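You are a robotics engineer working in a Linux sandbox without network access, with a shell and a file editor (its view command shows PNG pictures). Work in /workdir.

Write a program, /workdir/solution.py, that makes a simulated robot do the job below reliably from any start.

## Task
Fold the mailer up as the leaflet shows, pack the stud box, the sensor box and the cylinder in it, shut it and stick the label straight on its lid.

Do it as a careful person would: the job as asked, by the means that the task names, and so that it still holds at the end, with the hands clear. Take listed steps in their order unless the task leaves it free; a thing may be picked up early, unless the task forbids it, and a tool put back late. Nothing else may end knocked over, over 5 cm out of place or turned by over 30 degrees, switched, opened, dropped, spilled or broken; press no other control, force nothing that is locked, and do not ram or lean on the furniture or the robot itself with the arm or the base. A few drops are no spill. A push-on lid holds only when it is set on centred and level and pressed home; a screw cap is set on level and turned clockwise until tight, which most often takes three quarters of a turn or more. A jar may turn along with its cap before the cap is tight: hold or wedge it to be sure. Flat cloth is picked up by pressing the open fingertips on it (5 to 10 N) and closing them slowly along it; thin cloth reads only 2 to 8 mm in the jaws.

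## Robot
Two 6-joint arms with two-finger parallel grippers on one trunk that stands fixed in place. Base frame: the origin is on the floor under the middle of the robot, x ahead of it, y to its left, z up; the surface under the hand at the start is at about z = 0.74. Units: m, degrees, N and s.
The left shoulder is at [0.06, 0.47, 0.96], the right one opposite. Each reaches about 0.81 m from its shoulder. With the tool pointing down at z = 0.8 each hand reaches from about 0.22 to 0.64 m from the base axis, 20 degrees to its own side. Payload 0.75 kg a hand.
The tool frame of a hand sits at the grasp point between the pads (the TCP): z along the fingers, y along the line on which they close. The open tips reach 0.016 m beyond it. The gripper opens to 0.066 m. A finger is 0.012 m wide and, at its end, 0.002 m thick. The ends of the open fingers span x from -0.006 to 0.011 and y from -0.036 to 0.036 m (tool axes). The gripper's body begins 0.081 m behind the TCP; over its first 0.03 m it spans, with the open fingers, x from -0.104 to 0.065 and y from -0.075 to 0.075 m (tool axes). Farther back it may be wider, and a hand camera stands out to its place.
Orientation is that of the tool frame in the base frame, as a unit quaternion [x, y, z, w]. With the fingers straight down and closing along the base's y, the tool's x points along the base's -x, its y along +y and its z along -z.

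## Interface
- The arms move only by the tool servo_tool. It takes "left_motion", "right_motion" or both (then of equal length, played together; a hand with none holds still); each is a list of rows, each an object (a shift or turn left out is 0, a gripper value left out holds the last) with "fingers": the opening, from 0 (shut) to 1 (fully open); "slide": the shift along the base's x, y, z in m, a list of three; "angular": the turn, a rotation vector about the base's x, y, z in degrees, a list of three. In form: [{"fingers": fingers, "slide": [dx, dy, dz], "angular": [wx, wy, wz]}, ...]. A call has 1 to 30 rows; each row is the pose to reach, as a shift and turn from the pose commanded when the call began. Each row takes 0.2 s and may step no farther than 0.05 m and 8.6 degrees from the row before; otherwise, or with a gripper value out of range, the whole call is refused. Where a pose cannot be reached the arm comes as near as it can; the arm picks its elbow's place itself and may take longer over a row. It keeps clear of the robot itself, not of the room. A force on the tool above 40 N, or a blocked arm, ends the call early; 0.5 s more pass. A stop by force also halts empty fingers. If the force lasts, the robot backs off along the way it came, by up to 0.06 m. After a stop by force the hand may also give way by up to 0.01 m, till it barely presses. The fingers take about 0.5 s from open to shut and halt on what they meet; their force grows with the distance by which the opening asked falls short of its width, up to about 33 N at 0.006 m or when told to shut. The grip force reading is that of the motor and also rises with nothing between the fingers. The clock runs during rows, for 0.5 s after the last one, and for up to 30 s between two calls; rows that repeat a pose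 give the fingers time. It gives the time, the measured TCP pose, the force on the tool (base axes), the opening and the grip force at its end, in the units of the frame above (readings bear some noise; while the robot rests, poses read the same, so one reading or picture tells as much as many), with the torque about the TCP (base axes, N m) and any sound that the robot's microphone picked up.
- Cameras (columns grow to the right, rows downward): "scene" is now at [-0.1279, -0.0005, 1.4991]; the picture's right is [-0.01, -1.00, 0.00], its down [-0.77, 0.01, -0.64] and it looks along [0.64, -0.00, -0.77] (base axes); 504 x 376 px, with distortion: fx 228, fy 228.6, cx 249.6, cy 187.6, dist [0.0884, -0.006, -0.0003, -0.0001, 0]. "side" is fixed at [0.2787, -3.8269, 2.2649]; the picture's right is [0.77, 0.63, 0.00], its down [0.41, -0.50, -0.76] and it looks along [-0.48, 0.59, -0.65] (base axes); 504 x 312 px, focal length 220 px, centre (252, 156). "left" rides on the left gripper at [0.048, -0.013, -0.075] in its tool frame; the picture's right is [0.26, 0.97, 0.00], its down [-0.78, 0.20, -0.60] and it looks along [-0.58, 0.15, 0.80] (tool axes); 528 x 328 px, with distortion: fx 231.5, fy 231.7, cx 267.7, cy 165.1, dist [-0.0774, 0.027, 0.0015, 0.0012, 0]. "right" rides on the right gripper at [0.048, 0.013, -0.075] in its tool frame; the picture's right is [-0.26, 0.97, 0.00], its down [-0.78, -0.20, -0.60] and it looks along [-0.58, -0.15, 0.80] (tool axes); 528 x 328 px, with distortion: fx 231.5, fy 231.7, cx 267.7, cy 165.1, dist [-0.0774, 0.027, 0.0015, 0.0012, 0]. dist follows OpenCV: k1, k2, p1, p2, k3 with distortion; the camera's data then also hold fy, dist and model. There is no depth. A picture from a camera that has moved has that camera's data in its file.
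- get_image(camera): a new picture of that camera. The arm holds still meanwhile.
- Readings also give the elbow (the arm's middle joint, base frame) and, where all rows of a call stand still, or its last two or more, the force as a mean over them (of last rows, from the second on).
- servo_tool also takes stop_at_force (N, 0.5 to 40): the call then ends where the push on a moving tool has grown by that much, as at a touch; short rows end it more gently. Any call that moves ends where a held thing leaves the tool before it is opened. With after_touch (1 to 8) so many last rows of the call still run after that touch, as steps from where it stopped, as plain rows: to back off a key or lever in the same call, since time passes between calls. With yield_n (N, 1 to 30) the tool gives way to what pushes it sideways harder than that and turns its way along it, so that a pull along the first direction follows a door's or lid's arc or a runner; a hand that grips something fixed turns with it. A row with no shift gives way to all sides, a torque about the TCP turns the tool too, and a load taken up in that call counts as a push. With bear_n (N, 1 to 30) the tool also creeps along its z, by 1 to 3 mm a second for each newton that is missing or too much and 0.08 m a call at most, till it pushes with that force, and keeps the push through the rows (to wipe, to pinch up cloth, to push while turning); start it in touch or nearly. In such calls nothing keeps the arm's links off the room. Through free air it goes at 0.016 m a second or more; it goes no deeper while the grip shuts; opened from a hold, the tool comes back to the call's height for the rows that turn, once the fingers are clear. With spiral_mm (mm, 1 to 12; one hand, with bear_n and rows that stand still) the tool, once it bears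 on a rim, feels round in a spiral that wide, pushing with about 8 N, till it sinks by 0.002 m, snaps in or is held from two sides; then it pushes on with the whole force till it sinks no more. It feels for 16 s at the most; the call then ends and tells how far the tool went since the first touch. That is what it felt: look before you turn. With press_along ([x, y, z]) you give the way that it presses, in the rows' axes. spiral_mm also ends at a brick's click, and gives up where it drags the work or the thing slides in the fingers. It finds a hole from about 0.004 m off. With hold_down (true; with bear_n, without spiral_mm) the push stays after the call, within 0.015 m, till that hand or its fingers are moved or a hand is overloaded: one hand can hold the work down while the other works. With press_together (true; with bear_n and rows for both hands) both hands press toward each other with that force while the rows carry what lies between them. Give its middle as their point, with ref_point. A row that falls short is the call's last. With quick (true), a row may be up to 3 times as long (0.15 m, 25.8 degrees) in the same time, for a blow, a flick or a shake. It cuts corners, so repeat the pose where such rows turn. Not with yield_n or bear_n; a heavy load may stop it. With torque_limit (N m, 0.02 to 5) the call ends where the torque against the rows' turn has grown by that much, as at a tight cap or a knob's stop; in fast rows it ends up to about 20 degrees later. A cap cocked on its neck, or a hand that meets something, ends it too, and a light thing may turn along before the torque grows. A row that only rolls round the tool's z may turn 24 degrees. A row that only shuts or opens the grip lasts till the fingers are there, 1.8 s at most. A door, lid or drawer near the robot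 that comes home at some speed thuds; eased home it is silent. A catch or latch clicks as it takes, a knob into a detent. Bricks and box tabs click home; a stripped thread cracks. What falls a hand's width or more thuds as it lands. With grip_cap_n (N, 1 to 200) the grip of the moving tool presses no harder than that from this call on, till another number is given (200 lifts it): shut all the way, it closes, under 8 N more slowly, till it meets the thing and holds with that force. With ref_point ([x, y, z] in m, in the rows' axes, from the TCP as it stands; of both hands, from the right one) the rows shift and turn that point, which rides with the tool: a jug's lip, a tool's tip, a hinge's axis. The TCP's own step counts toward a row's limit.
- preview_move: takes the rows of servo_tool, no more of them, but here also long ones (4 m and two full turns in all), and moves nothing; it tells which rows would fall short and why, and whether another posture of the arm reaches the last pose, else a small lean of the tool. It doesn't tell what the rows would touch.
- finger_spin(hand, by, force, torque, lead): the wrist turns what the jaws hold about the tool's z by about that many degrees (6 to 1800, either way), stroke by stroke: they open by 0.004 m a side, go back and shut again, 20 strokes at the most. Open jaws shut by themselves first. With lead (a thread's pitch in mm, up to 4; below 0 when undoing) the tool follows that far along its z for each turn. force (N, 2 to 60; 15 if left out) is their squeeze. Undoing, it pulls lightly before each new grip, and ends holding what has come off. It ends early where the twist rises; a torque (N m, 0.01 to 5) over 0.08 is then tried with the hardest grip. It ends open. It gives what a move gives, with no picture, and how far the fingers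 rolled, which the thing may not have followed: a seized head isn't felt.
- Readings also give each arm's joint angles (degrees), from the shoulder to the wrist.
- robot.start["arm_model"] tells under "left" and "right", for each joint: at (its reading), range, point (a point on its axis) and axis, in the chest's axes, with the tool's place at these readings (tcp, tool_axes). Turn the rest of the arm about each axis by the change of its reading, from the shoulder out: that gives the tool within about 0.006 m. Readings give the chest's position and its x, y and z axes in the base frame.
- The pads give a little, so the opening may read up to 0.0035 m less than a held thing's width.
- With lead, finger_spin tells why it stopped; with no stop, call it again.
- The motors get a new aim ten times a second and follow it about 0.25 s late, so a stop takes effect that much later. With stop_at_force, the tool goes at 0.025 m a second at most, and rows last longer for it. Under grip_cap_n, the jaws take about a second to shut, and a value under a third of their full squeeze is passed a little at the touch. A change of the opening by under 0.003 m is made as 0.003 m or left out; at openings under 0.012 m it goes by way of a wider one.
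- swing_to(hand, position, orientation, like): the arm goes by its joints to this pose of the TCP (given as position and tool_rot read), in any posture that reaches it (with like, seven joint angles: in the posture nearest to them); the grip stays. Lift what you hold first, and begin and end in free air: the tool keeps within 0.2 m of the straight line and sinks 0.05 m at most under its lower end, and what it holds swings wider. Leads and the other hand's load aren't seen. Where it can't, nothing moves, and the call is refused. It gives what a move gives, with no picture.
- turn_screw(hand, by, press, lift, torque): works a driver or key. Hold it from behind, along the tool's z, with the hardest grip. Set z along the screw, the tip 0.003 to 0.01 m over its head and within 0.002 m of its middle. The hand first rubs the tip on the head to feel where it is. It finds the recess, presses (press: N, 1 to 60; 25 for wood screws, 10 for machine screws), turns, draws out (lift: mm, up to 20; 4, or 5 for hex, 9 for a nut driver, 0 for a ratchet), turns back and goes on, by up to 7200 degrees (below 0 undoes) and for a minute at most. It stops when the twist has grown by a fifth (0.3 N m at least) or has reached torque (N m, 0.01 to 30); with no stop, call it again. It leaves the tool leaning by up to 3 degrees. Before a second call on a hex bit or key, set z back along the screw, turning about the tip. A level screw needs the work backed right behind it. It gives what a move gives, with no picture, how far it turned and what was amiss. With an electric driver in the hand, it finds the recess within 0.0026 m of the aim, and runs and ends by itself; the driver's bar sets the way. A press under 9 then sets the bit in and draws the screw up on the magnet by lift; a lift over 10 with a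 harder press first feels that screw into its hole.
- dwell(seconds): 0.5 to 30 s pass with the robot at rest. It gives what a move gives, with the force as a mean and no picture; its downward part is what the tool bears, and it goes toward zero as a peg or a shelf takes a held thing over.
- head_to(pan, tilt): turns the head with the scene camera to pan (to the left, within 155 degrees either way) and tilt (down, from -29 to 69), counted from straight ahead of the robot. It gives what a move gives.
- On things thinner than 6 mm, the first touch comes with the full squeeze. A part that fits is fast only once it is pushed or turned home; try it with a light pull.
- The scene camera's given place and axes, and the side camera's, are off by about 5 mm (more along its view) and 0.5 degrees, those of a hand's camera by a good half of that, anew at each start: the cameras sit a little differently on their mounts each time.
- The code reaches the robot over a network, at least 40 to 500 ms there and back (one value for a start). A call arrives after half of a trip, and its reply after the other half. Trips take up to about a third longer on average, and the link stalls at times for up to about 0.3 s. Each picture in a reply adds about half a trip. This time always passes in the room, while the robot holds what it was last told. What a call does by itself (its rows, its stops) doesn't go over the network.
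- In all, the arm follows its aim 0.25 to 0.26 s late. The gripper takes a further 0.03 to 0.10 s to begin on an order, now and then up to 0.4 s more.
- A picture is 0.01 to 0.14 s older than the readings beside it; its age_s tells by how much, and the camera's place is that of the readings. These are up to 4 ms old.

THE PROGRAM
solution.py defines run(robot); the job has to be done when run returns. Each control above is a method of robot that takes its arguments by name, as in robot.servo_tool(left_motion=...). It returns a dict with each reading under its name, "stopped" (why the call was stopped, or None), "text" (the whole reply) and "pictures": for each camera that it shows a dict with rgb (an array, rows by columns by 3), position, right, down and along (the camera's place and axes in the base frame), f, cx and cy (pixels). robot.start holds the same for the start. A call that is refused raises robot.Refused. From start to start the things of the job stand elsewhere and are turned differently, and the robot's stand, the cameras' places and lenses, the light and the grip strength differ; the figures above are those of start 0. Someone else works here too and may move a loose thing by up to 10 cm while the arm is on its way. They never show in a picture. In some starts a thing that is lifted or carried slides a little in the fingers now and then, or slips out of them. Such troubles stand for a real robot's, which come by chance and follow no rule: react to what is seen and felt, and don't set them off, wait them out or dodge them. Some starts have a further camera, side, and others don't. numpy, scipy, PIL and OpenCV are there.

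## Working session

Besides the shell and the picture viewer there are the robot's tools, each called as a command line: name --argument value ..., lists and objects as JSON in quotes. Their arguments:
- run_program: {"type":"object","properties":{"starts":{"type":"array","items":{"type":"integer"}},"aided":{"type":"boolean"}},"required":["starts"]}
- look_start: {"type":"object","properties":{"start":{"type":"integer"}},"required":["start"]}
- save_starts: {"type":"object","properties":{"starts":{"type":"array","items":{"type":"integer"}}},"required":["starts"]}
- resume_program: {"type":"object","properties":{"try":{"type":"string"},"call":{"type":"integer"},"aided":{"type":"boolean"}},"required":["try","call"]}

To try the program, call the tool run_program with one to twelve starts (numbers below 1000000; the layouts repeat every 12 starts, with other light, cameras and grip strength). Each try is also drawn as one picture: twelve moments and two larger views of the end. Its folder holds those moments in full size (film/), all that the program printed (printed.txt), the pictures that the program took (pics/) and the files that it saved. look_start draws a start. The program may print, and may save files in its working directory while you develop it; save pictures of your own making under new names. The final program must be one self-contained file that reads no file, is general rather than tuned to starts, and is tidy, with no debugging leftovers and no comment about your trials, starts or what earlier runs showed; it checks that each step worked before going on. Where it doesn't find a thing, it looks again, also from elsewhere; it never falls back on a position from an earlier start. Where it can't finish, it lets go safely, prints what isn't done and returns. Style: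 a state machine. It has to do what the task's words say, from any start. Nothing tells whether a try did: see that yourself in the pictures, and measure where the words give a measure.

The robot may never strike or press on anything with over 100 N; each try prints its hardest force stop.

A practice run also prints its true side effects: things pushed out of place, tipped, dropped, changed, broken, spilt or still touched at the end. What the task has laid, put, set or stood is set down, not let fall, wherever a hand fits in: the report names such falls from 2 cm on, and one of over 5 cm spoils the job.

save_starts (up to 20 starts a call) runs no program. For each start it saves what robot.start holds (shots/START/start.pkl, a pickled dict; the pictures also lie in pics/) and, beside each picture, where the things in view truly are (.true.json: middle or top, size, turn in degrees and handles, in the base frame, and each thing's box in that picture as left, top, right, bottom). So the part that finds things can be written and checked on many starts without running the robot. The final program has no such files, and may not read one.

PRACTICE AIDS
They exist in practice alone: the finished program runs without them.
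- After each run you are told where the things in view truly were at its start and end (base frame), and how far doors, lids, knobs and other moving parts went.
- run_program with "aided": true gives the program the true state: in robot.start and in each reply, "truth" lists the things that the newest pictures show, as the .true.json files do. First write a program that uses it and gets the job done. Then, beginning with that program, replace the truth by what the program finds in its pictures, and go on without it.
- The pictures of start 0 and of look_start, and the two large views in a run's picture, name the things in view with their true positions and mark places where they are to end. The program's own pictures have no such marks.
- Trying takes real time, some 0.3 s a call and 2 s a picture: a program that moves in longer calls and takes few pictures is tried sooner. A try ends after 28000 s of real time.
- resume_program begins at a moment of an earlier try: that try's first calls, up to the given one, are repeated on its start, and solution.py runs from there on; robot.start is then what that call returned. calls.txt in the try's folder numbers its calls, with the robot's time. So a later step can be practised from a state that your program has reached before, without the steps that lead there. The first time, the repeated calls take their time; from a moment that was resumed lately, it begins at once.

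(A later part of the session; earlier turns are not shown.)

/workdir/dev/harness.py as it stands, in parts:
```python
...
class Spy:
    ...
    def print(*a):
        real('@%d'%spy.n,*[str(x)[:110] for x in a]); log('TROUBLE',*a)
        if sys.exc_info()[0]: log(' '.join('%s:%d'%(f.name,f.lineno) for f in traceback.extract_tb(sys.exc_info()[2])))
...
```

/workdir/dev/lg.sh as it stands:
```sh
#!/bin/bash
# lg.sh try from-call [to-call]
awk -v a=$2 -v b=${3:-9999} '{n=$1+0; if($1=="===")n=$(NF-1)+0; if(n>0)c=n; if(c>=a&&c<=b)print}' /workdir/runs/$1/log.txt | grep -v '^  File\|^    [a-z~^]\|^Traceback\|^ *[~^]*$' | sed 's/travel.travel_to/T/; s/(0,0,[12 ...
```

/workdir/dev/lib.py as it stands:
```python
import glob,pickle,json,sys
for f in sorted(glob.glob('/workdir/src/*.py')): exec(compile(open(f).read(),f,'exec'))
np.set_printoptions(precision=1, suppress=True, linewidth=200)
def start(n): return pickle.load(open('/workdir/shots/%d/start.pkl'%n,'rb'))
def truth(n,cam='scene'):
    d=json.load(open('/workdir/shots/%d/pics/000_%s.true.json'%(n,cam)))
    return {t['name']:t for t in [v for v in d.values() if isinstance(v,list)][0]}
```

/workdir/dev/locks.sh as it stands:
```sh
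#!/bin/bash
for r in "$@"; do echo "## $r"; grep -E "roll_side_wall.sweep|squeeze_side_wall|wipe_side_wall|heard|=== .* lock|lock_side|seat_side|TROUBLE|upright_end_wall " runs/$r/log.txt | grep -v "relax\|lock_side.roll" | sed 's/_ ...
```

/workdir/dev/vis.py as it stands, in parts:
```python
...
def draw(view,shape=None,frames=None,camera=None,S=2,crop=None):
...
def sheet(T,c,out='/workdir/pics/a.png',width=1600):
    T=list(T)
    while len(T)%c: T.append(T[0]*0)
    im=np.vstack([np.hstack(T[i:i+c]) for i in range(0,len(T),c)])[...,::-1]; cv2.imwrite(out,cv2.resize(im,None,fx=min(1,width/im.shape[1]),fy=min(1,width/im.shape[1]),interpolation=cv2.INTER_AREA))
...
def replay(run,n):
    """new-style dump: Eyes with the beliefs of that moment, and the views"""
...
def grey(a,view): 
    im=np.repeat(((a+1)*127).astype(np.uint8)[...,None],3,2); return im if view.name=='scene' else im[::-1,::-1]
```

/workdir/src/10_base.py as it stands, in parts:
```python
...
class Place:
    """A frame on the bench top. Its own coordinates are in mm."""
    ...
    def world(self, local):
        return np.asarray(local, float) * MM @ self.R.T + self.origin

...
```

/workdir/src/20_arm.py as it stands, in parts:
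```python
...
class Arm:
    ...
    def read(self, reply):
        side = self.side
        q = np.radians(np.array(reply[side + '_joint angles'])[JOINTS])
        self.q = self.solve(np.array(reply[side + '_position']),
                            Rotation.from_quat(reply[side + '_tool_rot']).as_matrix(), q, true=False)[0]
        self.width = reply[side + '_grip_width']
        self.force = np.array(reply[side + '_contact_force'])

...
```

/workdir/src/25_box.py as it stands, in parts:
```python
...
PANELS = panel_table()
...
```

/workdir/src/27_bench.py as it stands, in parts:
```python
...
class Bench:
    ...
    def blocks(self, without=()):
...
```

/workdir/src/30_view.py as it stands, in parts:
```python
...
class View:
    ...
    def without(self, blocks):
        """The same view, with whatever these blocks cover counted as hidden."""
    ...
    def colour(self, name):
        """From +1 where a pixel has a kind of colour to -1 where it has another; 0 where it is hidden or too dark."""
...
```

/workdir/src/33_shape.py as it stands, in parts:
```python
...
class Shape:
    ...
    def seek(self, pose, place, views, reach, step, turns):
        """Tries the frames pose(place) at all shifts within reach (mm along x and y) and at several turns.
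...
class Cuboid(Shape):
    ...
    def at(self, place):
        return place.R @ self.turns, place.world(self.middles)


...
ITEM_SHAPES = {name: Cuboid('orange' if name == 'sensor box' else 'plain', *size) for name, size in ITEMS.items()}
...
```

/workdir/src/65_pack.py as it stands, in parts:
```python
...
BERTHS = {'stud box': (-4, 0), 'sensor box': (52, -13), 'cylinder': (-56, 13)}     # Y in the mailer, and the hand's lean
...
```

```bash
cd /workdir && cat > dev/v30.py <<'E'
exec(open('/workdir/dev/vis.py').read())
T=[]
for run,n in (('088_start103',650),('088_start103',672),('088_start108',574),('088_start108',608)):
    d,E,V=replay(run,n); name=d['extra']; t=d['truth'][name]; v=V[-1]; sh=ITEM_SHAPES[name]
    m=E.bench.mailer.place; there=Place(*m.world([4,BERTHS[name][0],0])[:2],m.angle,.003)
    others = E.bench.blocks(without=[name, 'bench', 'deck', *PANELS]); v2=v.without(others.values())
    print(name,sh.seek(sh.at,there,[v2],(24,24),4,np.arange(-24,25,6)),sh.seek(sh.at,there,[v],(24,24),4,np.arange(-24,25,6)),t['centre'])
    T+=[draw(v2,sh,sh.at(there),S=1),grey(v.colour(sh.colour),v)]
sheet(T,2,width=1100)
E
python3 dev/v30.py
```

```text
sensor box (np.float64(0.6820180166197755), (0.3698, 0.1329, 2.0)) (np.float64(0.7114187927339469), (0.3698, 0.1329, 2.0)) [0.365, 0.134, 0.751]
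cylinder (np.float64(0.2454007672529372), (0.3739, 0.0240, -3.7)) (np.float64(0.23822129782281112), (0.3739, 0.0240, -3.7)) [0.372, 0.024, 0.751]
sensor box (np.float64(0.2760828668149787), (0.3621, 0.1320, 0.9)) (np.float64(0.34162359175768864), (0.3621, 0.1320, 0.9)) [0.36, 0.126, 0.751]
cylinder (np.float64(0.19154098133554487), (0.3676, 0.0225, 0.4)) (np.float64(0.23321291220863716), (0.3676, 0.0225, 0.4)) [0.364, 0.017, 0.751]
```

View /workdir/pics/a.png

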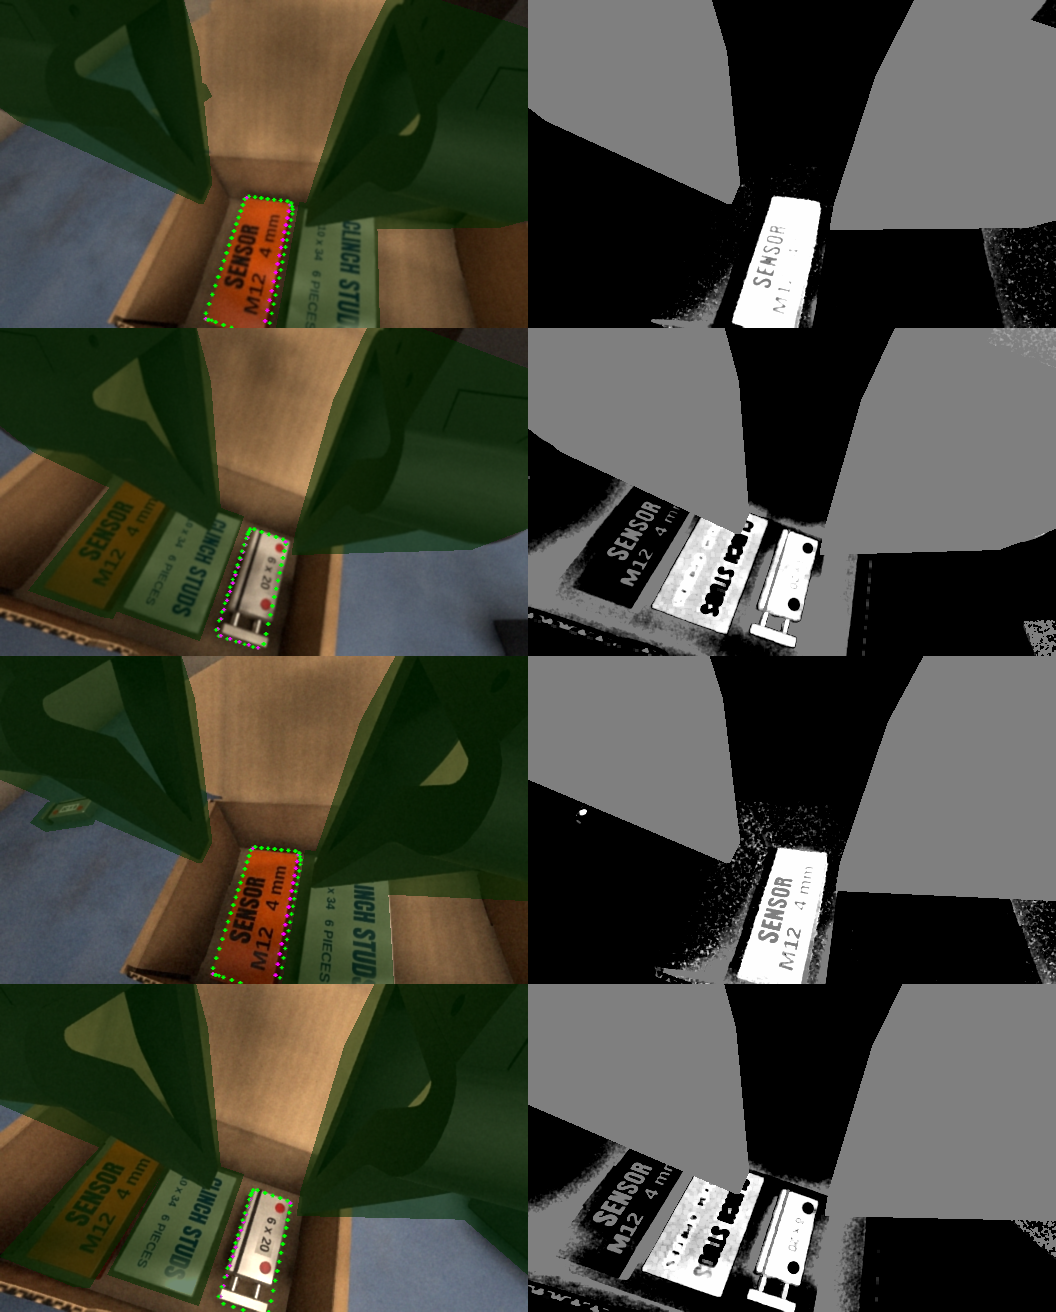

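```bash
cd /workdir && W=150 dev/lg.sh 088_start108 415 532 | grep -v "stops so far"; echo; N=60 dev/locks.sh 088_start103 | tail -22
```

```text
415 lift_inner_wall.lift_edge m(2,-0,1,a-1,t0)  | r(-1,-210,4)e(-1,-1,-0)f(-5,-17,8)w44
416 lift_inner_wall.lift_edge m(2,1,1,a-1,t0)  | r(-1,-209,6)e(-1,-2,-4)f(-1,-11,-3)w44
417 lift_inner_wall.lift_edge m(2,1,1,a-1,t0) Ri=84 Rt=6 | r(-1,-151,66)e(-1,-0,0)f(-3,-5,7)w42
418 lift.lift_inner_wall m(2,1,1,a-1,t0) Ri=41 Rt=1 | r(-3,-205,66)e(-3,-2,-2)f(4,5,-1)w42
419 T m(2,1,1,a-1,t0)  | r(-2,-227,149)e(1,-2,-1)f(3,4,-0)w66
422 SEE (0.3574, 0.1272, 0.7) Rt:17 Ri:25 ; m(2,1,1,a-1,t0)  | 
423 crease_side.press m(2,1,1,a-1,t0)  | l(1,96,36)e(2,2,1)f(1,3,18)w9
424 T m(2,1,1,a-1,t0)  | r(-12,-216,77)e(-1,-1,1)f(1,1,2)w47
428 crease_side.pinch_inner_wall m(2,1,1,a-1,t0)  | r(1,-192,30)e(1,-0,3)f(-2,-3,1)w47
429 pinch_inner_wall.sweep m(2,-0,1,a-1,t0) Ri=59 Ro=2 Rt=4 | r(2,-185,34)e(2,-2,1)f(-2,-6,2)w2
430 crease_side.crease_side_wall m(2,-1,2,a-1,t0) Rbe=89 Rfe=89 Ri=5 Ro=89 Rt=-3 | r(1,-102,105)e(1,-4,-0)f(-4,-10,-0)w2
431 crease_side_wall.grip m(2,-1,2,a-1,t1) Ri=8 | r(1,-101,106)e(1,-3,0)f(-4,-9,0)w3
432 crease_side.crease_side_wall m(2,-1,1,a-1,t0)  | r(-0,-102,58)e(-0,-4,-5)f(2,1,4)w3
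433 crease_side_wall.grip m(2,-1,1,a-1,t0)  | r(-0,-102,57)e(-0,-4,-6)f(-3,-6,4)w2
434 crease_side.crease_side_wall m(2,-2,1,a0,t0) Rbe=86 Rfe=86 Ri=3 Ro=56 Rt=24 | r(2,-138,55)e(2,1,5)f(2,4,2)w2
435 crease_side_wall.grip m(2,-2,1,a0,t0) Ri=17 Ro=49 | r(2,-139,53)e(2,0,4)f(3,5,-2)w44
436 crease_side_wall.back_off m(2,-2,1,a0,t0) ba=88 | r(-17,-152,130)e(0,1,-1)f(3,5,-1)w44
437 T m(2,-2,1,a0,t0)  | r(-2,-224,151)e(1,1,1)f(0,0,2)w66
440 SEE (0.3579, 0.1242, 1.3) Ro:50 Rt:36 !Ri:20/5 ; m(1,1,1,a-0,t0)  | 
=== right lock call 440 t=778
441 T m(1,1,1,a-0,t0)  | r(4,-200,131)e(3,-3,-1)f(4,3,-1)w20
442 lock_side.roll_side_wall m(1,1,2,a-0,t0)  | r(0,-193,71)e(-1,-0,-1)f(1,1,2)w20
   [443] stopped in row 21 (right hand): the held thing left the tool; the commanded pose is now the measured one
444 roll_side_wall.sweep m(1,1,1,a-0,t0) Ri=70 Ro=90 Rt=76 | l(-0,97,35)e(1,-1,0)f(-2,1,3)w9 r(5,-86,33)e(5,-2,3)f(-2,-7,4)w32
445 squeeze_side_wall.sweep m(1,1,1,a-0,t0) Ri=72 Rt=80 | r(4,-84,18)e(4,-1,1)f(-3,-7,5)w36
446 squeeze_side_wall.sweep m(2,3,1,a-0,t0) Ri=111 Rt=69 | r(5,-95,17)e(5,-0,0)f(5,9,-0)w8
447 wipe_side_wall.grip m(1,2,2,a-0,t0) Ri=99 | r(3,-95,17)e(3,-0,0)f(0,0,-1)w31
448 lock_side.wipe_side_wall m(0,1,2,a-0,t0) Rt=66 | r(0,-97,22)e(0,-2,-6)f(3,4,-3)w31
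452 wipe_side_wall.grip m(3,2,2,a-0,t0) Ri=111 Rt=69 | r(4,-96,29)e(3,-3,-1)f(-4,-5,2)w9
453 wipe_side_wall.grip m(3,2,2,a-0,t0)  | r(4,-96,29)e(3,-3,-1)f(-3,-6,4)w9
454 lock_side.wipe_side_wall m(3,2,2,a1,t0) Ri=103 Rt=78 | r(5,-96,17)e(5,-1,9)f(-2,-4,18)w9
455 wipe_side_wall.relax m(2,1,2,a1,t0)  | r(5,-97,16)e(-1,-1,-1)f(3,10,-2)w9
456 wipe_side_wall.grip m(2,1,2,a-0,t0)  | r(10,-101,17)e(4,-5,-1)f(3,5,-2)w30
457 lock_side.wipe_side_wall m(2,1,1,a-0,t0)  | r(2,-100,23)e(2,-5,-5)f(-1,0,-2)w30
461 wipe_side_wall.grip m(3,3,2,a-0,t0)  | r(3,-95,31)e(2,-1,2)f(-1,-2,1)w8
462 wipe_side_wall.grip m(3,3,2,a-0,t0)  | r(4,-95,32)e(2,-1,3)f(0,0,1)w9
463 lock_side.wipe_side_wall m(2,2,1,a-0,t0)  | r(-0,-96,6)e(-0,-1,-2)f(-1,-2,8)w9
464 wipe_side_wall.relax m(2,2,2,a-0,t0)  | r(-0,-97,5)e(-0,-0,-2)f(0,1,-0)w9
465 squeeze_side_wall.sweep m(2,2,1,a-0,t0)  | r(-0,-83,19)e(-0,-0,2)f(-2,-5,2)w36
466 squeeze_side_wall.sweep m(2,2,1,a-0,t0)  | r(-1,-96,17)e(-1,-1,-0)f(1,2,-3)w13
467 wipe_side_wall.grip m(2,2,1,a-0,t0)  | r(-0,-96,17)e(-0,-1,0)f(4,8,-2)w30
468 lock_side.wipe_side_wall m(2,2,1,a-0,t0)  | r(-0,-98,25)e(0,-3,-3)f(1,-0,-2)w30
472 wipe_side_wall.grip m(2,2,1,a-0,t0)  | r(-0,-96,25)e(0,-1,-1)f(-1,-2,4)w8
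473 wipe_side_wall.grip m(2,2,1,a-0,t0)  | r(-0,-96,25)e(0,-1,-1)f(-2,-2,5)w9
474 lock_side.wipe_side_wall m(3,3,1,a-0,t0)  | r(3,-95,8)e(3,-0,0)f(-2,-5,8)w9
475 wipe_side_wall.relax m(3,3,2,a-0,t0)  | r(3,-95,8)e(1,-0,-0)f(-3,-5,1)w9
TROUBLE right lock: the right wall did not lock
step:2131 right_lock:1966 lock_side:1785
476 let_go.relax m(6,3,2,a-0,t0)  | l(4,98,37)e(2,-0,2)f(0,-2,-4)w9
477 let_go.grip m(6,3,2,a-0,t0) Lt=78 | l(6,98,40)e(4,-1,4)f(-0,0,-3)w34
478 let_go.back_off m(6,3,2,a-0,t0)  | l(-6,93,112)e(7,-7,9)f(0,1,-3)w34
479 let_go.relax m(9,3,3,a-0,t1)  | r(7,-95,11)e(2,0,3)f(-5,-8,2)w9
480 let_go.grip m(9,2,1,a-0,t0)  | r(8,-95,11)e(3,0,3)f(-4,-8,1)w34
481 let_go.back_off m(9,2,1,a-0,t0)  | r(-10,-93,75)e(-0,2,-2)f(3,5,-2)w34
482 T m(9,2,1,a-0,t0)  | l(12,219,163)e(7,-6,13)f(4,-1,-1)w66
483 T m(9,2,1,a-0,t0)  | r(-4,-224,151)e(1,1,1)f(4,5,-1)w66
486 SEE (0.3655, 0.1256, 1.1) fr:89 ba:88 li:-45 Ro:90 Rt:64 !Ri:100/115 Rfe:85/90 Rbe:86/90 ; m(2,0,1,a-0,t0) Rbe=90 Rfe=90 | 
=== right side call 486 t=858
487 T m(2,0,1,a-0,t0)  | l(9,87,110)e(9,-8,10)f(-2,3,1)w34
488 right_side.hold_side_wall m(2,0,1,a-0,t0)  | l(8,88,46)e(8,-7,10)f(1,-1,2)w34
491 hold_side_wall.grip m(2,-3,2,a-0,t0) Li=102 | l(-0,94,36)e(0,-0,0)f(-2,3,1)w8
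492 step.right_side m(3,-1,2,a0,t1)  | l(2,94,37)e(2,-1,-0)f(3,-4,-1)w8
493 step.right_side m(3,-1,2,a0,t0)  | l(2,94,36)e(2,-1,1)f(4,-2,12)w8
494 T m(3,-1,2,a0,t0)  | r(-0,-224,153)e(0,1,3)f(3,3,-1)w66
497 SEE (0.3564, 0.1248, 0.3) !Rt:64/77 ; m(2,0,2,a-0,t0)  | 
=== right lock call 497 t=875
498 T m(2,0,2,a-0,t0)  | r(2,-197,132)e(1,1,-0)f(5,5,-2)w20
499 lock_side.roll_side_wall m(2,0,2,a-0,t0)  | r(2,-190,76)e(1,3,4)f(0,-1,2)w20
500 roll_side_wall.sweep m(2,1,1,a-0,t0) Rt=72 | r(5,-85,34)e(5,-1,4)f(-4,-12,4)w33
501 squeeze_side_wall.sweep m(2,1,1,a-0,t0)  | r(4,-83,26)e(4,0,9)f(-2,-9,7)w37
502 squeeze_side_wall.sweep m(3,4,1,a1,t0)  | r(6,-94,21)e(6,1,4)f(4,6,0)w8
503 wipe_side_wall.grip m(3,4,1,a1,t0) Rt=67 | r(4,-94,20)e(4,1,3)f(4,9,-2)w31
504 lock_side.wipe_side_wall m(3,4,1,a-0,t0)  | r(2,-96,25)e(2,-1,-3)f(1,1,-3)w31
508 wipe_side_wall.grip m(3,4,1,a-0,t0) Rt=69 | r(0,-94,29)e(0,1,-0)f(-1,0,4)w8
509 wipe_side_wall.grip m(3,4,1,a-0,t0)  | r(0,-94,29)e(0,1,-1)f(-1,1,4)w9
   [510] heard: click, click
510 lock_side.wipe_side_wall m(3,3,1,a-0,t0) Rt=80 | r(-1,-95,5)e(-1,0,-3)f(1,0,9)w9
511 wipe_side_wall.relax m(3,3,1,a-0,t0)  | r(-1,-95,4)e(0,0,-2)f(3,4,7)w9
512 seat_side_wall.grip m(3,4,1,a-0,t0)  | r(-1,-97,4)e(0,-2,-2)f(0,-0,6)w30
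513 lock_side.seat_side_wall m(3,4,1,a-0,t0)  | r(1,-96,83)e(1,-1,-2)f(-1,1,-3)w30
514 lock_side.seat_side_wall m(3,4,1,a-0,t0)  | r(-1,-92,81)e(-1,1,1)f(-6,-10,-0)w20
516 lock_side.seat_side_wall m(3,4,1,a-0,t0)  | r(0,-94,67)e(0,-1,1)f(6,10,2)w20
517 seat_side_wall.press m(3,4,1,a-0,t0)  | r(0,-95,67)e(0,-2,1)f(0,0,6)w20
518 let_go.relax m(3,3,1,a-0,t0)  | r(-0,-95,67)e(-1,-1,0)f(6,12,1)w20
519 seat_side_wall.let_go m(3,3,1,a-0,t0)  | r(-0,-97,103)e(-0,-3,-4)f(-0,-0,-3)w20
520 T m(3,3,1,a-0,t0)  | r(20,-236,147)e(1,-1,-3)f(5,3,-1)w66
523 SEE (0.3573, 0.1278, 0.8)  ; m(2,0,1,a-1,t0)  | 
524 step.right_lock m(4,2,1,a1,t0)  | l(2,97,36)e(2,2,-1)f(-4,6,7)w8
525 right_lock.relax m(5,1,1,a1,t0)  | l(3,97,36)e(1,-0,0)f(-2,-0,8)w8
526 right_lock.grip m(5,1,1,a1,t0)  | l(5,98,35)e(2,1,-1)f(0,0,2)w30
527 right_lock.back_off m(5,1,1,a1,t0)  | l(-15,96,113)e(-0,-0,-1)f(-0,0,-3)w30
528 T m(5,1,1,a1,t0)  | l(20,235,148)e(0,-0,-2)f(4,-1,-2)w66
529 T m(5,1,1,a1,t0)  | r(19,-235,147)e(-1,-0,-3)f(3,3,-3)w66
532 SEE (0.3593, 0.0804, 0.7) li:-45 ; m(1,0,1,a0,t0) Ri=100 | 
=== pack call 532 t=935

423 left_lock.up m(1,1,1,a1,t0)  | r(32,-103,37)e(-1,-1,-3)f(-2,-4,1)w36
426 left_lock.up m(3,7,2,a-1,t0) ba=91 | r(24,-94,31)e(1,1,-1)f(4,9,4)w2
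432 roll.sweep m(8,-4,1,a-0,t0) Lbe=96 Lfe=98 Li=76 Lo=57 Lt=43 Rbe=90 | l(17,91,68)e(0,0,0)f(1,0,7)w32 r(28,-104,31)e(5,-5,-1)f(-
TROUBLE left lock: a move was cut short (stopped in row 21 (left hand): the force on the tool passed its limit at 40 N (the readin
step:2131 left_lock:1944 1780 roll:1338 sweep:1090 play:1074 played:2273 play:309 send:345
=== left lock call 454 t=816
463 left_lock.up m(-0,2,1,a0,t0)  | r(-26,-99,40)e(2,-1,3)f(-0,1,2)w36
466 left_lock.up m(-2,1,1,a0,t0) ba=77 fr=91 | r(-24,-99,32)e(-1,-4,-1)f(-3,-6,7)w2
481 left_lock.up m(0,2,1,a1,t0)  | r(34,-99,41)e(1,1,1)f(1,2,2)w36
484 left_lock.up m(1,7,2,a0,t0) ba=91 | r(24,-94,32)e(1,1,-1)f(4,7,3)w2
490 roll.sweep m(2,2,1,a-1,t0) Lbe=90 Lfe=90 Li=82 Lo=90 Lt=67 | l(-0,85,30)e(-0,1,0)f(-5,3,2)w33
491 squeeze.sweep m(2,2,1,a-1,t0) Lt=71 | l(-1,84,16)e(-1,1,-1)f(-4,3,3)w36
492 squeeze.sweep m(1,0,1,a0,t0) Li=111 | l(-2,95,13)e(-2,-0,-4)f(6,-3,0)w8
493 wipe.grip m(1,1,2,a0,t0) Li=97 | l(-2,95,14)e(-2,0,-3)f(4,-1,-3)w30
494 wipe m(2,4,2,a-2,t0) Li=93 Rbe=87 | l(-4,96,22)e(-4,1,-5)f(2,-2,-3)w30
497 wipe.grip m(7,5,2,a-4,t0) Li=111 Rbe=85 | l(-1,101,26)e(-1,5,-2)f(1,0,-0)w9
498 wipe.grip m(7,5,1,a-4,t0)  | l(-1,101,26)e(-1,5,-2)f(1,1,0)w10
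   [499] heard: click, click
499 wipe m(6,5,1,a-4,t0) Li=99 Lt=81 | l(-1,100,6)e(-1,5,-2)f(-2,3,9)w10
501 seat.grip m(6,4,1,a-4,t0)  | l(-1,106,6)e(0,6,-0)f(-1,2,4)w30
502 seat m(6,5,1,a-4,t0)  | l(-1,94,83)e(-1,-1,-2)f(1,-0,-2)w30
503 seat m(6,5,1,a-4,t0)  | l(1,92,82)e(1,-1,2)f(-4,3,0)w20
```

```bash
cd /workdir && W=150 dev/lg.sh 091_start101* 293 | grep -v "stops so far"; ls runs | tail -12
```

```text
294 T m(-0,2,2,a-1,t0) ba=92 fr=89 Lbe=82 Lfe=87 Li=15 Lo=41 Lt=26 li=-43 Rbe=89 Rfe=85 | l(1,199,123)e(-0,1,-1)f(5,-1,-2)w20
295 <module>.run m(-1,2,2,a-1,t0)  | l(0,194,65)e(-1,1,1)f(0,0,1)w20
296 run.sweep m(-2,1,1,a-0,t0) Lbe=90 Lfe=90 Li=39 Lo=90 Lt=50 | l(2,90,66)e(1,1,4)f(-4,6,6)w25
297 ease.relax m(-1,-0,1,a-0,t0)  | r(22,-98,33)e(-0,-1,0)f(2,5,0)w2
298 run.ease m(-1,-1,1,a-0,t0)  | r(27,-98,36)e(2,-0,-0)f(-4,-5,1)w2
299 run.sweep m(-0,-1,1,a-0,t0) Li=46 Lt=64 | l(3,88,59)e(2,-1,5)f(-2,4,4)w25
300 run.sweep m(-0,-2,1,a-0,t0) Li=54 Lt=72 | l(3,88,56)e(2,-1,5)f(-3,4,5)w23
301 run.sweep m(-0,-2,1,a1,t0) Li=58 Lt=82 | l(2,86,46)e(1,-1,4)f(-2,2,3)w26
302 run.sweep m(-0,-2,1,a1,t0) Li=62 Lt=88 | l(1,84,31)e(1,-0,2)f(-4,4,3)w30
303 squeeze_side_wall.sweep m(-0,-2,1,a1,t0) Lt=92 | l(1,82,19)e(1,-1,2)f(-2,4,3)w35
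304 squeeze_side_wall.sweep m(1,-4,2,a1,t0) Li=110 Lt=70 Rbe=91 | l(2,92,20)e(2,-3,3)f(5,-5,0)w8
305 wipe_side_wall.grip m(1,-4,2,a1,t0)  | l(1,93,20)e(1,-2,3)f(2,-3,-2)w30
306 run.wipe_side_wall m(1,-4,1,a1,t0)  | l(-1,96,27)e(-1,1,-1)f(1,-1,-4)w30
310 wipe_side_wall.grip m(-0,-2,2,a1,t0)  | l(-1,95,29)e(-1,-0,0)f(0,-1,2)w8
311 wipe_side_wall.grip m(-0,-2,1,a1,t0)  | l(-1,95,29)e(-0,-0,0)f(-1,-0,4)w8
   [312] heard: click, click
312 run.wipe_side_wall m(2,-1,1,a-0,t0) Li=99 Lt=82 | l(-0,96,6)e(-0,1,-2)f(1,-3,7)w9
313 wipe_side_wall.relax m(2,-1,1,a-0,t0)  | l(0,96,5)e(0,-0,-1)f(1,-2,5)w9
087_start103
087_start108
087_start109
088_start100
088_start101
088_start102
088_start103
088_start108
088_start109
089_start101
090_start101
091_start101
```

```bash
cd /workdir && for r in 100 101 102 103 109; do echo "## $r"; grep -A14 "did not lock" runs/088_start$r/log.txt | grep -v "stops so far" | grep "SEE\|did not\|L[oti]=" | cut -c1-200 | head -8; done; grep -n "===\|TROUBLE" runs/088_start102/log.txt | cut -c1-120 | head -60
```

```text
## 100
TROUBLE left lock: the left wall did not lock
327 let_go.grip m(16,6,2,a-8,t0) fr=82 Li=99 Lt=59 Rbe=80 | l(-0,93,10)e(-1,-2,1)f(2,-1,-0)w35
328 let_go.back_off m(2,0,2,a-0,t0) Lfe=87 Li=70 Lo=65 Lt=39 Rbe=88 | l(-17,92,77)e(-2,-3,-0)f(2,-2,-2)w35
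330 let_go.grip m(2,0,1,a-0,t0) Lbe=84 Lo=61 Rbe=80 | r(23,-99,40)e(1,2,4)f(2,5,-2)w27
333 travel.travel_to m(2,0,1,a-0,t0) Lbe=80 Lo=47 | r(10,-224,155)e(2,1,5)f(4,4,-1)w66
336 SEE (0.4087, 0.0710, -2.7) fr:81 ba:82 li:-47 Lo:45 Lt:57 Li:50 Lfe:93/86 !Lbe:92/80 Rfe:85 Rbe:81 ; m(0,2,1,a1,t0)  | 
## 101
TROUBLE left lock: the left wall did not lock
305 let_go.grip m(11,6,2,a-9,t0) Li=104 Lt=56 Rbe=81 | l(5,97,7)e(3,-1,1)f(-3,2,3)w35
306 let_go.back_off m(1,5,4,a-4,t2) Li=76 Lo=81 Lt=34 Rbe=86 | l(-13,97,73)e(-1,0,-2)f(3,-1,-2)w35
307 let_go.relax m(-0,5,3,a-3,t1) Li=72 | r(18,-97,33)e(-0,0,-0)f(3,5,-1)w2
308 let_go.grip m(0,-1,1,a-3,t0) ba=79 Lbe=83 Lfe=88 Lo=66 Rbe=81 | r(17,-97,32)e(-1,0,-1)f(3,5,-3)w27
310 travel.travel_to m(0,-3,1,a-2,t0) Li=70 Lt=30 | l(-10,224,150)e(2,-1,-0)f(0,-1,1)w66
311 travel.travel_to m(0,-3,1,a-2,t0) Lo=47 | r(11,-226,149)e(-1,-1,-1)f(3,2,-1)w66
314 SEE (0.4104, 0.0690, -4.9) fr:92 ba:78 li:-42 Lo:45 Lt:56 Li:45 Lfe:81/88 Lbe:88 Rfe:81/85 Rbe:81 ; m(1,-0,1,a-0,t0)  | 
## 102
TROUBLE left lock: the left wall did not lock
333 let_go.grip m(15,4,2,a-7,t0) Li=106 Lt=59 Rbe=82 | l(-2,100,8)e(-1,1,0)f(2,-3,-2)w35
334 let_go.back_off m(9,4,2,a-5,t0) Lfe=87 Li=72 Lo=65 Lt=35 Rbe=84 | l(-16,99,76)e(-1,0,-0)f(3,-3,-2)w35
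335 let_go.relax m(9,4,2,a-4,t0) Lo=61 | r(26,-97,35)e(2,-0,0)f(1,5,-2)w2
338 travel.travel_to m(9,4,1,a-4,t0) ba=79 Li=63 Lt=28 | l(-8,224,151)e(-0,-1,1)f(4,-1,-1)w66
339 travel.travel_to m(9,4,1,a-4,t0) Lo=40 | r(11,-225,152)e(3,0,2)f(5,4,-0)w66
342 SEE (0.4193, 0.0673, -5.8) fr:83 ba:79 li:-42 Lo:39 Lt:54 Li:35 Lfe:86 Lbe:82 Rfe:83 Rbe:82 ; m(-1,2,1,a-0,t0)  | 
TROUBLE right lock: the right wall did not lock
## 103
TROUBLE left lock: the left wall did not lock
325 let_go.grip m(14,10,1,a-9,t0) Li=105 Lt=58 Rbe=80 | l(7,102,7)e(2,0,1)f(-2,3,2)w36
326 let_go.back_off m(4,7,2,a-4,t0) Li=73 Lo=81 Lt=35 Rbe=84 | l(-11,100,70)e(-0,-0,-4)f(5,-3,-4)w36
327 let_go.relax m(2,7,1,a-4,t0) Li=70 | r(18,-97,33)e(-1,-0,0)f(2,3,-1)w2
328 let_go.grip m(2,2,1,a-3,t0) ba=79 Lbe=84 Lfe=87 Li=74 Lo=68 Lt=37 Rbe=82 | r(16,-96,33)e(-2,0,0)f(2,4,-2)w27
330 travel.travel_to m(2,2,1,a-3,t0) Li=70 Lt=33 | l(-10,223,149)e(0,-2,-1)f(1,1,2)w66
331 travel.travel_to m(2,2,1,a-3,t0) Lo=51 | r(11,-225,149)e(0,-0,-1)f(5,5,-0)w66
334 SEE (0.4138, 0.0625, -6.7) fr:90 ba:78 li:-41 Lo:50 Lt:58 Li:45 Lfe:84 Lbe:97 Rfe:80/85 Rbe:81 ; m(-1,2,1,a1,t0)  | 
## 109
TROUBLE left lock: the left wall did not lock
354 SEE (0.4284, 0.0672, -8.3) fr:89 ba:90 li:-43 Lo:89 Lt:60 !Li:28/119 !Lfe:79/90 Lbe:79 Rfe:83 Rbe:80 ; m(0,-1,1,a-1,t0)  | 
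TROUBLE left lock: the left wall did not lock
441 SEE (0.4263, 0.0709, -11.3) fr:90 ba:91 li:-44 Lo:89 Lt:62 !Li:27/117 !Lfe:79/90 Lbe:78 Rfe:81/85 Rbe:79 ; m(1,-0,1,a-1,t0)  | 
TROUBLE left lock: the left wall did not lock
520 SEE (0.4429, 0.0778, -22.4) fr:90 ba:90 li:-43 Lo:88 Lt:59 !Li:36/121 !Lfe:77/90 Lbe:77 Ri:-5/3 Rfe:83 Rbe:78 ; m(1,0,1,a-1,t0)  | 
TROUBLE left lock: the left wall did not lock
601 SEE (0.4447, 0.0817, -25.2) fr:91 ba:90 li:-43 Lo:89 Lt:59 !Li:36/120 Lfe:75 Lbe:77 Rfe:81/85 Rbe:79 ; m(1,-1,1,a-1,t0)  | 
1:=== survey call 0 t=0
21:=== make room call 29 t=48
37:TROUBLE make room: the cylinder is not where it was
48:=== make room call 58 t=109
58:=== square up call 69 t=127
70:=== square up call 85 t=151
71:=== back wall call 85 t=151
103:=== move up call 129 t=236
115:=== move up call 145 t=260
116:=== front wall call 145 t=260
145:=== right ears call 187 t=337
166:=== left side call 216 t=398
208:=== left lock call 271 t=508
254:TROUBLE left lock: the left wall did not lock
265:=== left side call 342 t=625
273:=== left lock call 353 t=649
299:TROUBLE left lock: a move was cut short (stopped in row 3 (left hand): the force on the tool passed its limit at 40 
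318:=== left side call 399 t=726
334:=== left lock call 410 t=749
377:TROUBLE left lock: a move was cut short (stopped in row 21 (left hand): the force on the tool passed its limit at 40
396:=== left side call 452 t=824
413:=== left lock call 464 t=848
517:=== right side call 534 t=967
578:=== right lock call 574 t=1047
637:TROUBLE right lock: the right wall did not lock
654:=== right side call 613 t=1116
663:TROUBLE right side: the left wall could not be gripped
681:=== right side call 629 t=1142
690:TROUBLE right side: the left wall could not be gripped
708:=== right side call 645 t=1171
```

```bash
cd /workdir && W=170 dev/lg.sh 088_start102 534 630 | grep -v "stops so far" | head -90
```

```text
534 SEE (0.4387, 0.0740, -20.6) fr:90 ba:91 !Rbe:113/80 ; m(1,1,1,a-0,t0)  | 
=== right side call 534 t=967
535 T m(1,1,1,a-0,t0)  | l(0,96,102)e(0,1,2)f(-6,2,0)w34
536 right_side.hold_side_wall m(1,1,1,a-0,t0)  | l(0,96,38)e(0,1,2)f(1,0,3)w34
538 hold_side_wall.grip m(1,-2,1,a1,t0)  | l(-1,95,34)e(-1,-0,-2)f(2,0,6)w9
539 step.right_side m(1,-0,2,a0,t1)  | l(-1,96,34)e(-1,1,-3)f(3,-3,-3)w9
540 step.right_side m(1,-0,2,a0,t0)  | l(-1,96,34)e(-1,1,-1)f(-0,-0,6)w9
541 T m(1,-0,2,a0,t0)  | r(0,-227,148)e(0,-2,-2)f(4,4,-1)w66
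544 SEE (0.3547, 0.1158, 0.4)  ; m(1,-0,2,a-0,t0)  | 
545 T m(1,-0,1,a-0,t0)  | r(-1,-217,53)e(-1,-1,-1)f(1,-1,1)w42
546 lift_inner_wall.lift_edge m(1,-1,1,a-0,t0)  | r(-2,-216,12)e(-2,-0,-1)f(0,1,1)w42
550 lift_inner_wall.lift_edge m(1,-1,1,a-0,t0)  | r(-1,-217,4)e(-1,-2,-0)f(0,-1,9)w42
551 lift_inner_wall.lift_edge m(1,-0,1,a-0,t0)  | r(-2,-209,5)e(-1,-0,1)f(-4,-13,5)w43
552 lift_inner_wall.lift_edge m(2,2,1,a1,t0)  | r(-1,-207,8)e(-1,-1,-2)f(0,-11,-3)w44
553 lift_inner_wall.lift_edge m(2,2,1,a1,t0) Ri=81 Rt=7 | r(-0,-149,68)e(-0,-0,2)f(-4,-6,7)w42
554 lift.lift_inner_wall m(2,2,1,a1,t0) Ri=39 Rt=1 | r(-1,-203,69)e(-1,-0,1)f(4,4,-2)w42
555 T m(2,2,1,a1,t0)  | r(-2,-225,150)e(-1,-0,0)f(3,4,-1)w66
558 SEE (0.3562, 0.1174, 0.6) Rt:17 Ri:19/23 ; m(1,0,1,a0,t0)  | 
559 crease_side.press m(1,0,1,a0,t0)  | l(-1,96,33)e(-1,3,-2)f(-1,5,14)w9
560 T m(1,0,1,a0,t0)  | r(-10,-218,76)e(0,-0,2)f(0,1,1)w51
562 crease_side.pinch_inner_wall m(1,-1,1,a0,t0)  | r(1,-194,24)e(1,1,-0)f(-3,-4,2)w51
563 pinch_inner_wall.sweep m(1,-3,2,a0,t0) Ri=58 Rt=6 | r(1,-184,31)e(1,-1,-2)f(-0,-1,-3)w2
564 crease_side.crease_side_wall m(1,-3,3,a0,t1) Rbe=90 Rfe=90 Ri=3 Ro=90 Rt=-3 | r(2,-100,104)e(2,-2,-1)f(-4,-9,0)w2
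565 crease_side_wall.grip m(1,-3,3,a0,t1)  | r(2,-100,105)e(2,-2,-1)f(-4,-9,-1)w3
566 crease_side.crease_side_wall m(1,-3,1,a0,t0) Ri=11 | r(-1,-102,55)e(-1,-4,-8)f(0,0,4)w3
567 crease_side_wall.grip m(1,-3,1,a0,t0)  | r(-1,-102,55)e(-1,-4,-8)f(-2,-5,5)w2
568 crease_side.crease_side_wall m(-0,-6,2,a0,t1) Rbe=87 Rfe=87 Ri=6 Ro=63 Rt=18 | r(-2,-131,54)e(-2,8,4)f(3,11,-0)w4
569 crease_side_wall.grip m(-0,-6,2,a0,t1) Ri=18 Ro=49 Rt=13 | r(1,-138,51)e(1,1,1)f(2,5,-2)w44
570 crease_side_wall.back_off m(-0,-6,2,a0,t1) ba=88 | r(-18,-154,129)e(-0,-1,-3)f(3,5,-2)w44
571 T m(-0,-6,2,a0,t1)  | r(-2,-225,148)e(0,-0,-2)f(4,5,0)w66
574 SEE (0.3555, 0.1136, 0.6) Ro:49 Rt:24 Ri:5 ; m(0,-2,2,a0,t1)  | 
=== right lock call 574 t=1047
575 T m(-1,-2,2,a0,t1)  | r(-0,-197,130)e(-1,0,-2)f(3,3,-0)w20
576 lock_side.roll_side_wall m(-1,-2,2,a0,t1)  | r(1,-193,71)e(0,0,-1)f(1,1,2)w20
   [577] stopped in row 21 (right hand): the held thing left the tool; the commanded pose is now the measured one
578 roll_side_wall.sweep m(0,-1,1,a0,t0) Rbe=90 Rfe=90 Ri=122 Ro=90 Rt=27 | l(-2,96,33)e(-2,-2,-2)f(-1,-0,3)w9 r(5,-86,31)e(5,-2,1)f(-2,-7,2)w32
579 squeeze_side_wall.sweep m(0,-0,1,a0,t0) Ri=125 Rt=25 | r(3,-83,18)e(3,-0,1)f(-2,-6,3)w36
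580 squeeze_side_wall.sweep m(-1,-0,2,a-1,t0) Ri=123 Rt=56 | r(1,-96,14)e(1,-1,-3)f(5,10,-1)w8
581 wipe_side_wall.grip m(-1,-0,2,a-1,t0) Ri=120 Rt=48 | r(0,-96,14)e(0,-1,-3)f(4,8,-2)w30
582 lock_side.wipe_side_wall m(-1,-0,2,a-1,t0) Ri=123 Rt=44 | r(-1,-97,22)e(-1,-2,-6)f(1,2,-3)w30
586 wipe_side_wall.grip m(-1,-1,2,a-1,t0) Rt=56 | r(0,-96,27)e(0,-1,-1)f(2,2,1)w8
587 wipe_side_wall.grip m(-2,-1,2,a-1,t0) Ri=120 Rt=59 | r(-1,-97,26)e(-1,-1,-1)f(2,4,0)w9
588 lock_side.wipe_side_wall m(-1,-0,1,a-1,t0)  | r(1,-96,6)e(1,-1,-1)f(-1,-3,9)w9
589 wipe_side_wall.relax m(-1,-0,1,a-1,t0)  | r(1,-97,6)e(0,-0,-0)f(0,3,4)w9
590 wipe_side_wall.grip m(-1,-0,1,a-1,t0) Ri=118 Rt=52 | r(1,-97,5)e(0,-1,-2)f(1,4,2)w30
591 lock_side.wipe_side_wall m(-1,-1,3,a-1,t1) Rt=47 | r(-1,-95,26)e(-1,-0,-2)f(1,1,-2)w30
593 wipe_side_wall.grip m(-1,-1,3,a-1,t1) Ri=122 Rt=57 | r(-1,-97,27)e(-0,-2,-1)f(1,3,0)w8
594 wipe_side_wall.grip m(-1,-1,3,a-1,t1) Ri=120 Rt=59 | r(-1,-97,28)e(0,-2,-0)f(2,4,-1)w9
595 lock_side.wipe_side_wall m(0,-0,1,a0,t0)  | r(2,-96,12)e(2,-1,4)f(-4,-5,11)w9
596 wipe_side_wall.relax m(1,-0,2,a0,t0)  | r(3,-96,12)e(0,-0,-0)f(-0,1,-3)w9
597 squeeze_side_wall.sweep m(0,-0,1,a0,t0) Ri=106 Ro=88 Rt=46 | r(3,-84,20)e(3,-1,3)f(-3,-8,2)w36
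598 squeeze_side_wall.sweep m(0,-1,2,a0,t0) Ri=124 Ro=90 Rt=51 | r(-0,-95,17)e(-0,0,-0)f(1,4,-1)w13
599 wipe_side_wall.grip m(0,-1,2,a0,t0) Ri=117 | r(1,-96,17)e(1,-1,0)f(2,5,-3)w30
600 lock_side.wipe_side_wall m(0,-1,2,a0,t1) Rt=48 | r(0,-96,27)e(0,-1,-1)f(0,-0,-3)w30
603 wipe_side_wall.grip m(0,-1,2,a0,t0) Ri=122 Rt=57 | r(-0,-97,28)e(0,-2,-1)f(-0,2,0)w8
604 wipe_side_wall.grip m(0,-1,2,a0,t1) Ri=120 Rt=59 | r(-0,-97,28)e(0,-2,-1)f(-2,-3,1)w9
605 lock_side.wipe_side_wall m(0,-1,1,a0,t0)  | r(0,-97,7)e(0,-2,-1)f(-1,0,8)w9
606 wipe_side_wall.relax m(0,-1,2,a0,t0)  | r(0,-97,7)e(0,-0,-0)f(3,9,-2)w9
TROUBLE right lock: the right wall did not lock
step:2131 right_lock:1966 lock_side:1785
607 let_go.relax m(0,-1,2,a0,t0)  | l(-2,95,33)e(-0,-1,0)f(-0,2,2)w9
608 let_go.grip m(0,-1,2,a0,t0)  | l(-1,95,33)e(-0,-1,0)f(0,1,-0)w34
609 let_go.back_off m(1,-2,2,a0,t0)  | l(-11,91,109)e(4,-6,8)f(0,1,-3)w34
610 let_go.relax m(1,-3,2,a0,t0)  | r(2,-99,7)e(1,-1,-0)f(3,7,-3)w9
611 let_go.grip m(1,-15,2,a1,t0) Ri=108 Ro=88 Rt=47 | r(2,-99,7)e(1,-1,-0)f(4,8,0)w34
612 let_go.back_off m(-21,-17,62,a0,t24)  | r(-14,-101,71)e(-1,-3,-4)f(3,4,-2)w34
   [613] stopped in row 14 (left hand): the force on the tool passed its limit at 40 N (the readings are from after the stop); the commanded pose is now the measured one
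613 T m(-43,38,93,a-1,t24) Ri=121 Ro=90 Rt=58 | l(-11,142,144)e(0,0,0)f(-2,-1,-1)w66 r(-36,-68,97)e(-22,30,22)f(2,6,1)w35
=== right side call 613 t=1116
614 T m(-115,4,66,a13,t58) Ri=90 Ro=77 Rt=31 | l(3,96,98)e(3,1,-2)f(-3,3,2)w34
615 right_side.hold_side_wall m(-119,4,68,a14,t62) li=-40 | l(1,95,33)e(1,0,-3)f(1,-0,4)w34
618 hold_side_wall.grip m(-120,23,50,a18,t60) Rbe=87 Rfe=87 Ri=74 Ro=61 Rt=34 | l(-2,96,36)e(-2,1,-0)f(1,-2,-2)w0
TROUBLE right side: the left wall could not be gripped
step:2131 right_side:1956
619 let_go.relax m(-120,23,50,a18,t60)  | l(-3,96,36)e(-0,0,0)f(2,-3,-3)w0
620 let_go.grip m(-120,23,50,a18,t60)  | l(-3,95,36)e(-1,-0,0)f(2,-2,-2)w25
621 let_go.back_off m(-120,23,50,a18,t60)  | l(-17,95,105)e(-0,-1,1)f(0,1,-4)w25
622 let_go.relax m(-130,47,50,a11,t60) Ro=55 | r(-52,-47,104)e(-18,25,7)f(2,2,-2)w32
623 let_go.grip m(-131,47,50,a11,t60)  | r(-53,-47,105)e(-18,25,7)f(1,2,-1)w58
624 let_go.back_off m(-131,47,50,a10,t60) Ri=71 Ro=52 | r(-69,-52,170)e(-19,25,5)f(1,1,-2)w58
625 T m(-131,47,50,a10,t60)  | l(2,224,152)e(0,-1,2)f(4,-1,-1)w66
626 T m(-131,47,50,a10,t60)  | r(-22,-202,156)e(-20,23,6)f(4,5,-1)w66
=== right side call 629 t=1142
630 T m(-131,47,50,a10,t60)  | l(0,95,101)e(0,-0,1)f(-2,3,0)w34
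```

```bash
cd /workdir && for r in runs/08[5-9]_* runs/07[6-9]* runs/08[0-4]*; do [ -f $r/log.txt ] && awk -v r=$r '/crease_side_wall.grip/{n++; if(n%3==2){match($0,/[lr]\([-0-9,]*\)e\([-0-9,]*\)/); z=substr($0,RSTART,RLENGTH)} } {if(match($0,/[LR]t=-?[0-9]+/))t=substr($0,RSTART,RLENGTH); if(match($0,/[LR]i=-?[0-9]+/))i=substr($0,RSTART,RLENGTH)} /crease_side_wall.back_off/{print r, z, t, i; want=1} /roll_side_wall.sweep/{if(want)print "      roll:",t,i; want=0}' $r/log.txt; done | paste - - | cut -c6-120 | head -50
```

```text
088_start100 l(0,98,62)e(0,0,-1) Lt=29 Li=3	      roll: Lt=73 Li=78
088_start101 l(-1,98,63)e(-1,0,0) Lt=25 Li=6	      roll: Lt=66 Li=79
088_start102 l(-1,100,58)e(-1,2,-5) Lt=29 Li=14	      roll: Lt=68 Li=82
088_start102 r(-1,-102,55)e(-1,-4,-8) Rt=13 Ri=18	      roll: Rt=27 Ri=122
088_start103 l(-0,101,60)e(-0,3,-3) Lt=29 Li=3	      roll: Lt=69 Li=79
088_start103 r(1,-103,57)e(1,-5,-6) Rt=25 Ri=17	      roll: Rt=82 Ri=66
088_start108 l(-1,100,59)e(-1,2,-4) Lt=25 Li=17	      roll: Lt=66 Li=80
088_start108 r(-0,-102,57)e(-0,-4,-6) Rt=24 Ri=17	      roll: Rt=76 Ri=70
088_start109 l(-2,100,59)e(-2,2,-4) Lt=26 Li=15	      roll: Lt=68 Li=80
089_start101 l(-3,101,61)e(-3,3,-2) Lt=26 Li=15	      roll: Lt=30 Li=26
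077_start4 l(-1,99,60)e(-1,1,-3) Lt=27 Li=15	      roll: Lt=98 Li=47
077_start4 r(0,-100,59)e(0,-2,-4) Rt=26 Ri=18	      roll: Rt=76 Ri=68
084_start0 l(-2,101,60)e(-2,3,-3) Lt=21 Li=15	      roll: Lt=95 Li=49
084_start0 r(1,-102,59)e(1,-4,-4) Rt=24 Ri=13	      roll: Rt=98 Ri=46
084_start1 l(-2,101,58)e(-2,3,-5) Lt=26 Li=13	      roll: Lt=99 Li=46
084_start1 r(-2,-101,57)e(-2,-3,-6) Rt=26 Ri=14	      roll: Rt=99 Ri=44
084_start3 l(-3,101,59)e(-3,3,-4) Lt=26 Li=14	      roll: Lt=98 Li=46
084_start3 r(-0,-102,57)e(-0,-4,-6) Rt=28 Ri=18	      roll: Rt=79 Ri=69
084_start5 l(-1,101,60)e(-1,3,-3) Lt=28 Li=14	      roll: Lt=97 Li=47
084_start7 l(-2,99,57)e(-2,1,-6) Lt=30 Li=15	      roll: Lt=97 Li=50
084_start7 r(2,-104,58)e(2,-5,-5) Rt=20 Ri=13	      roll: Rt=98 Ri=46
```

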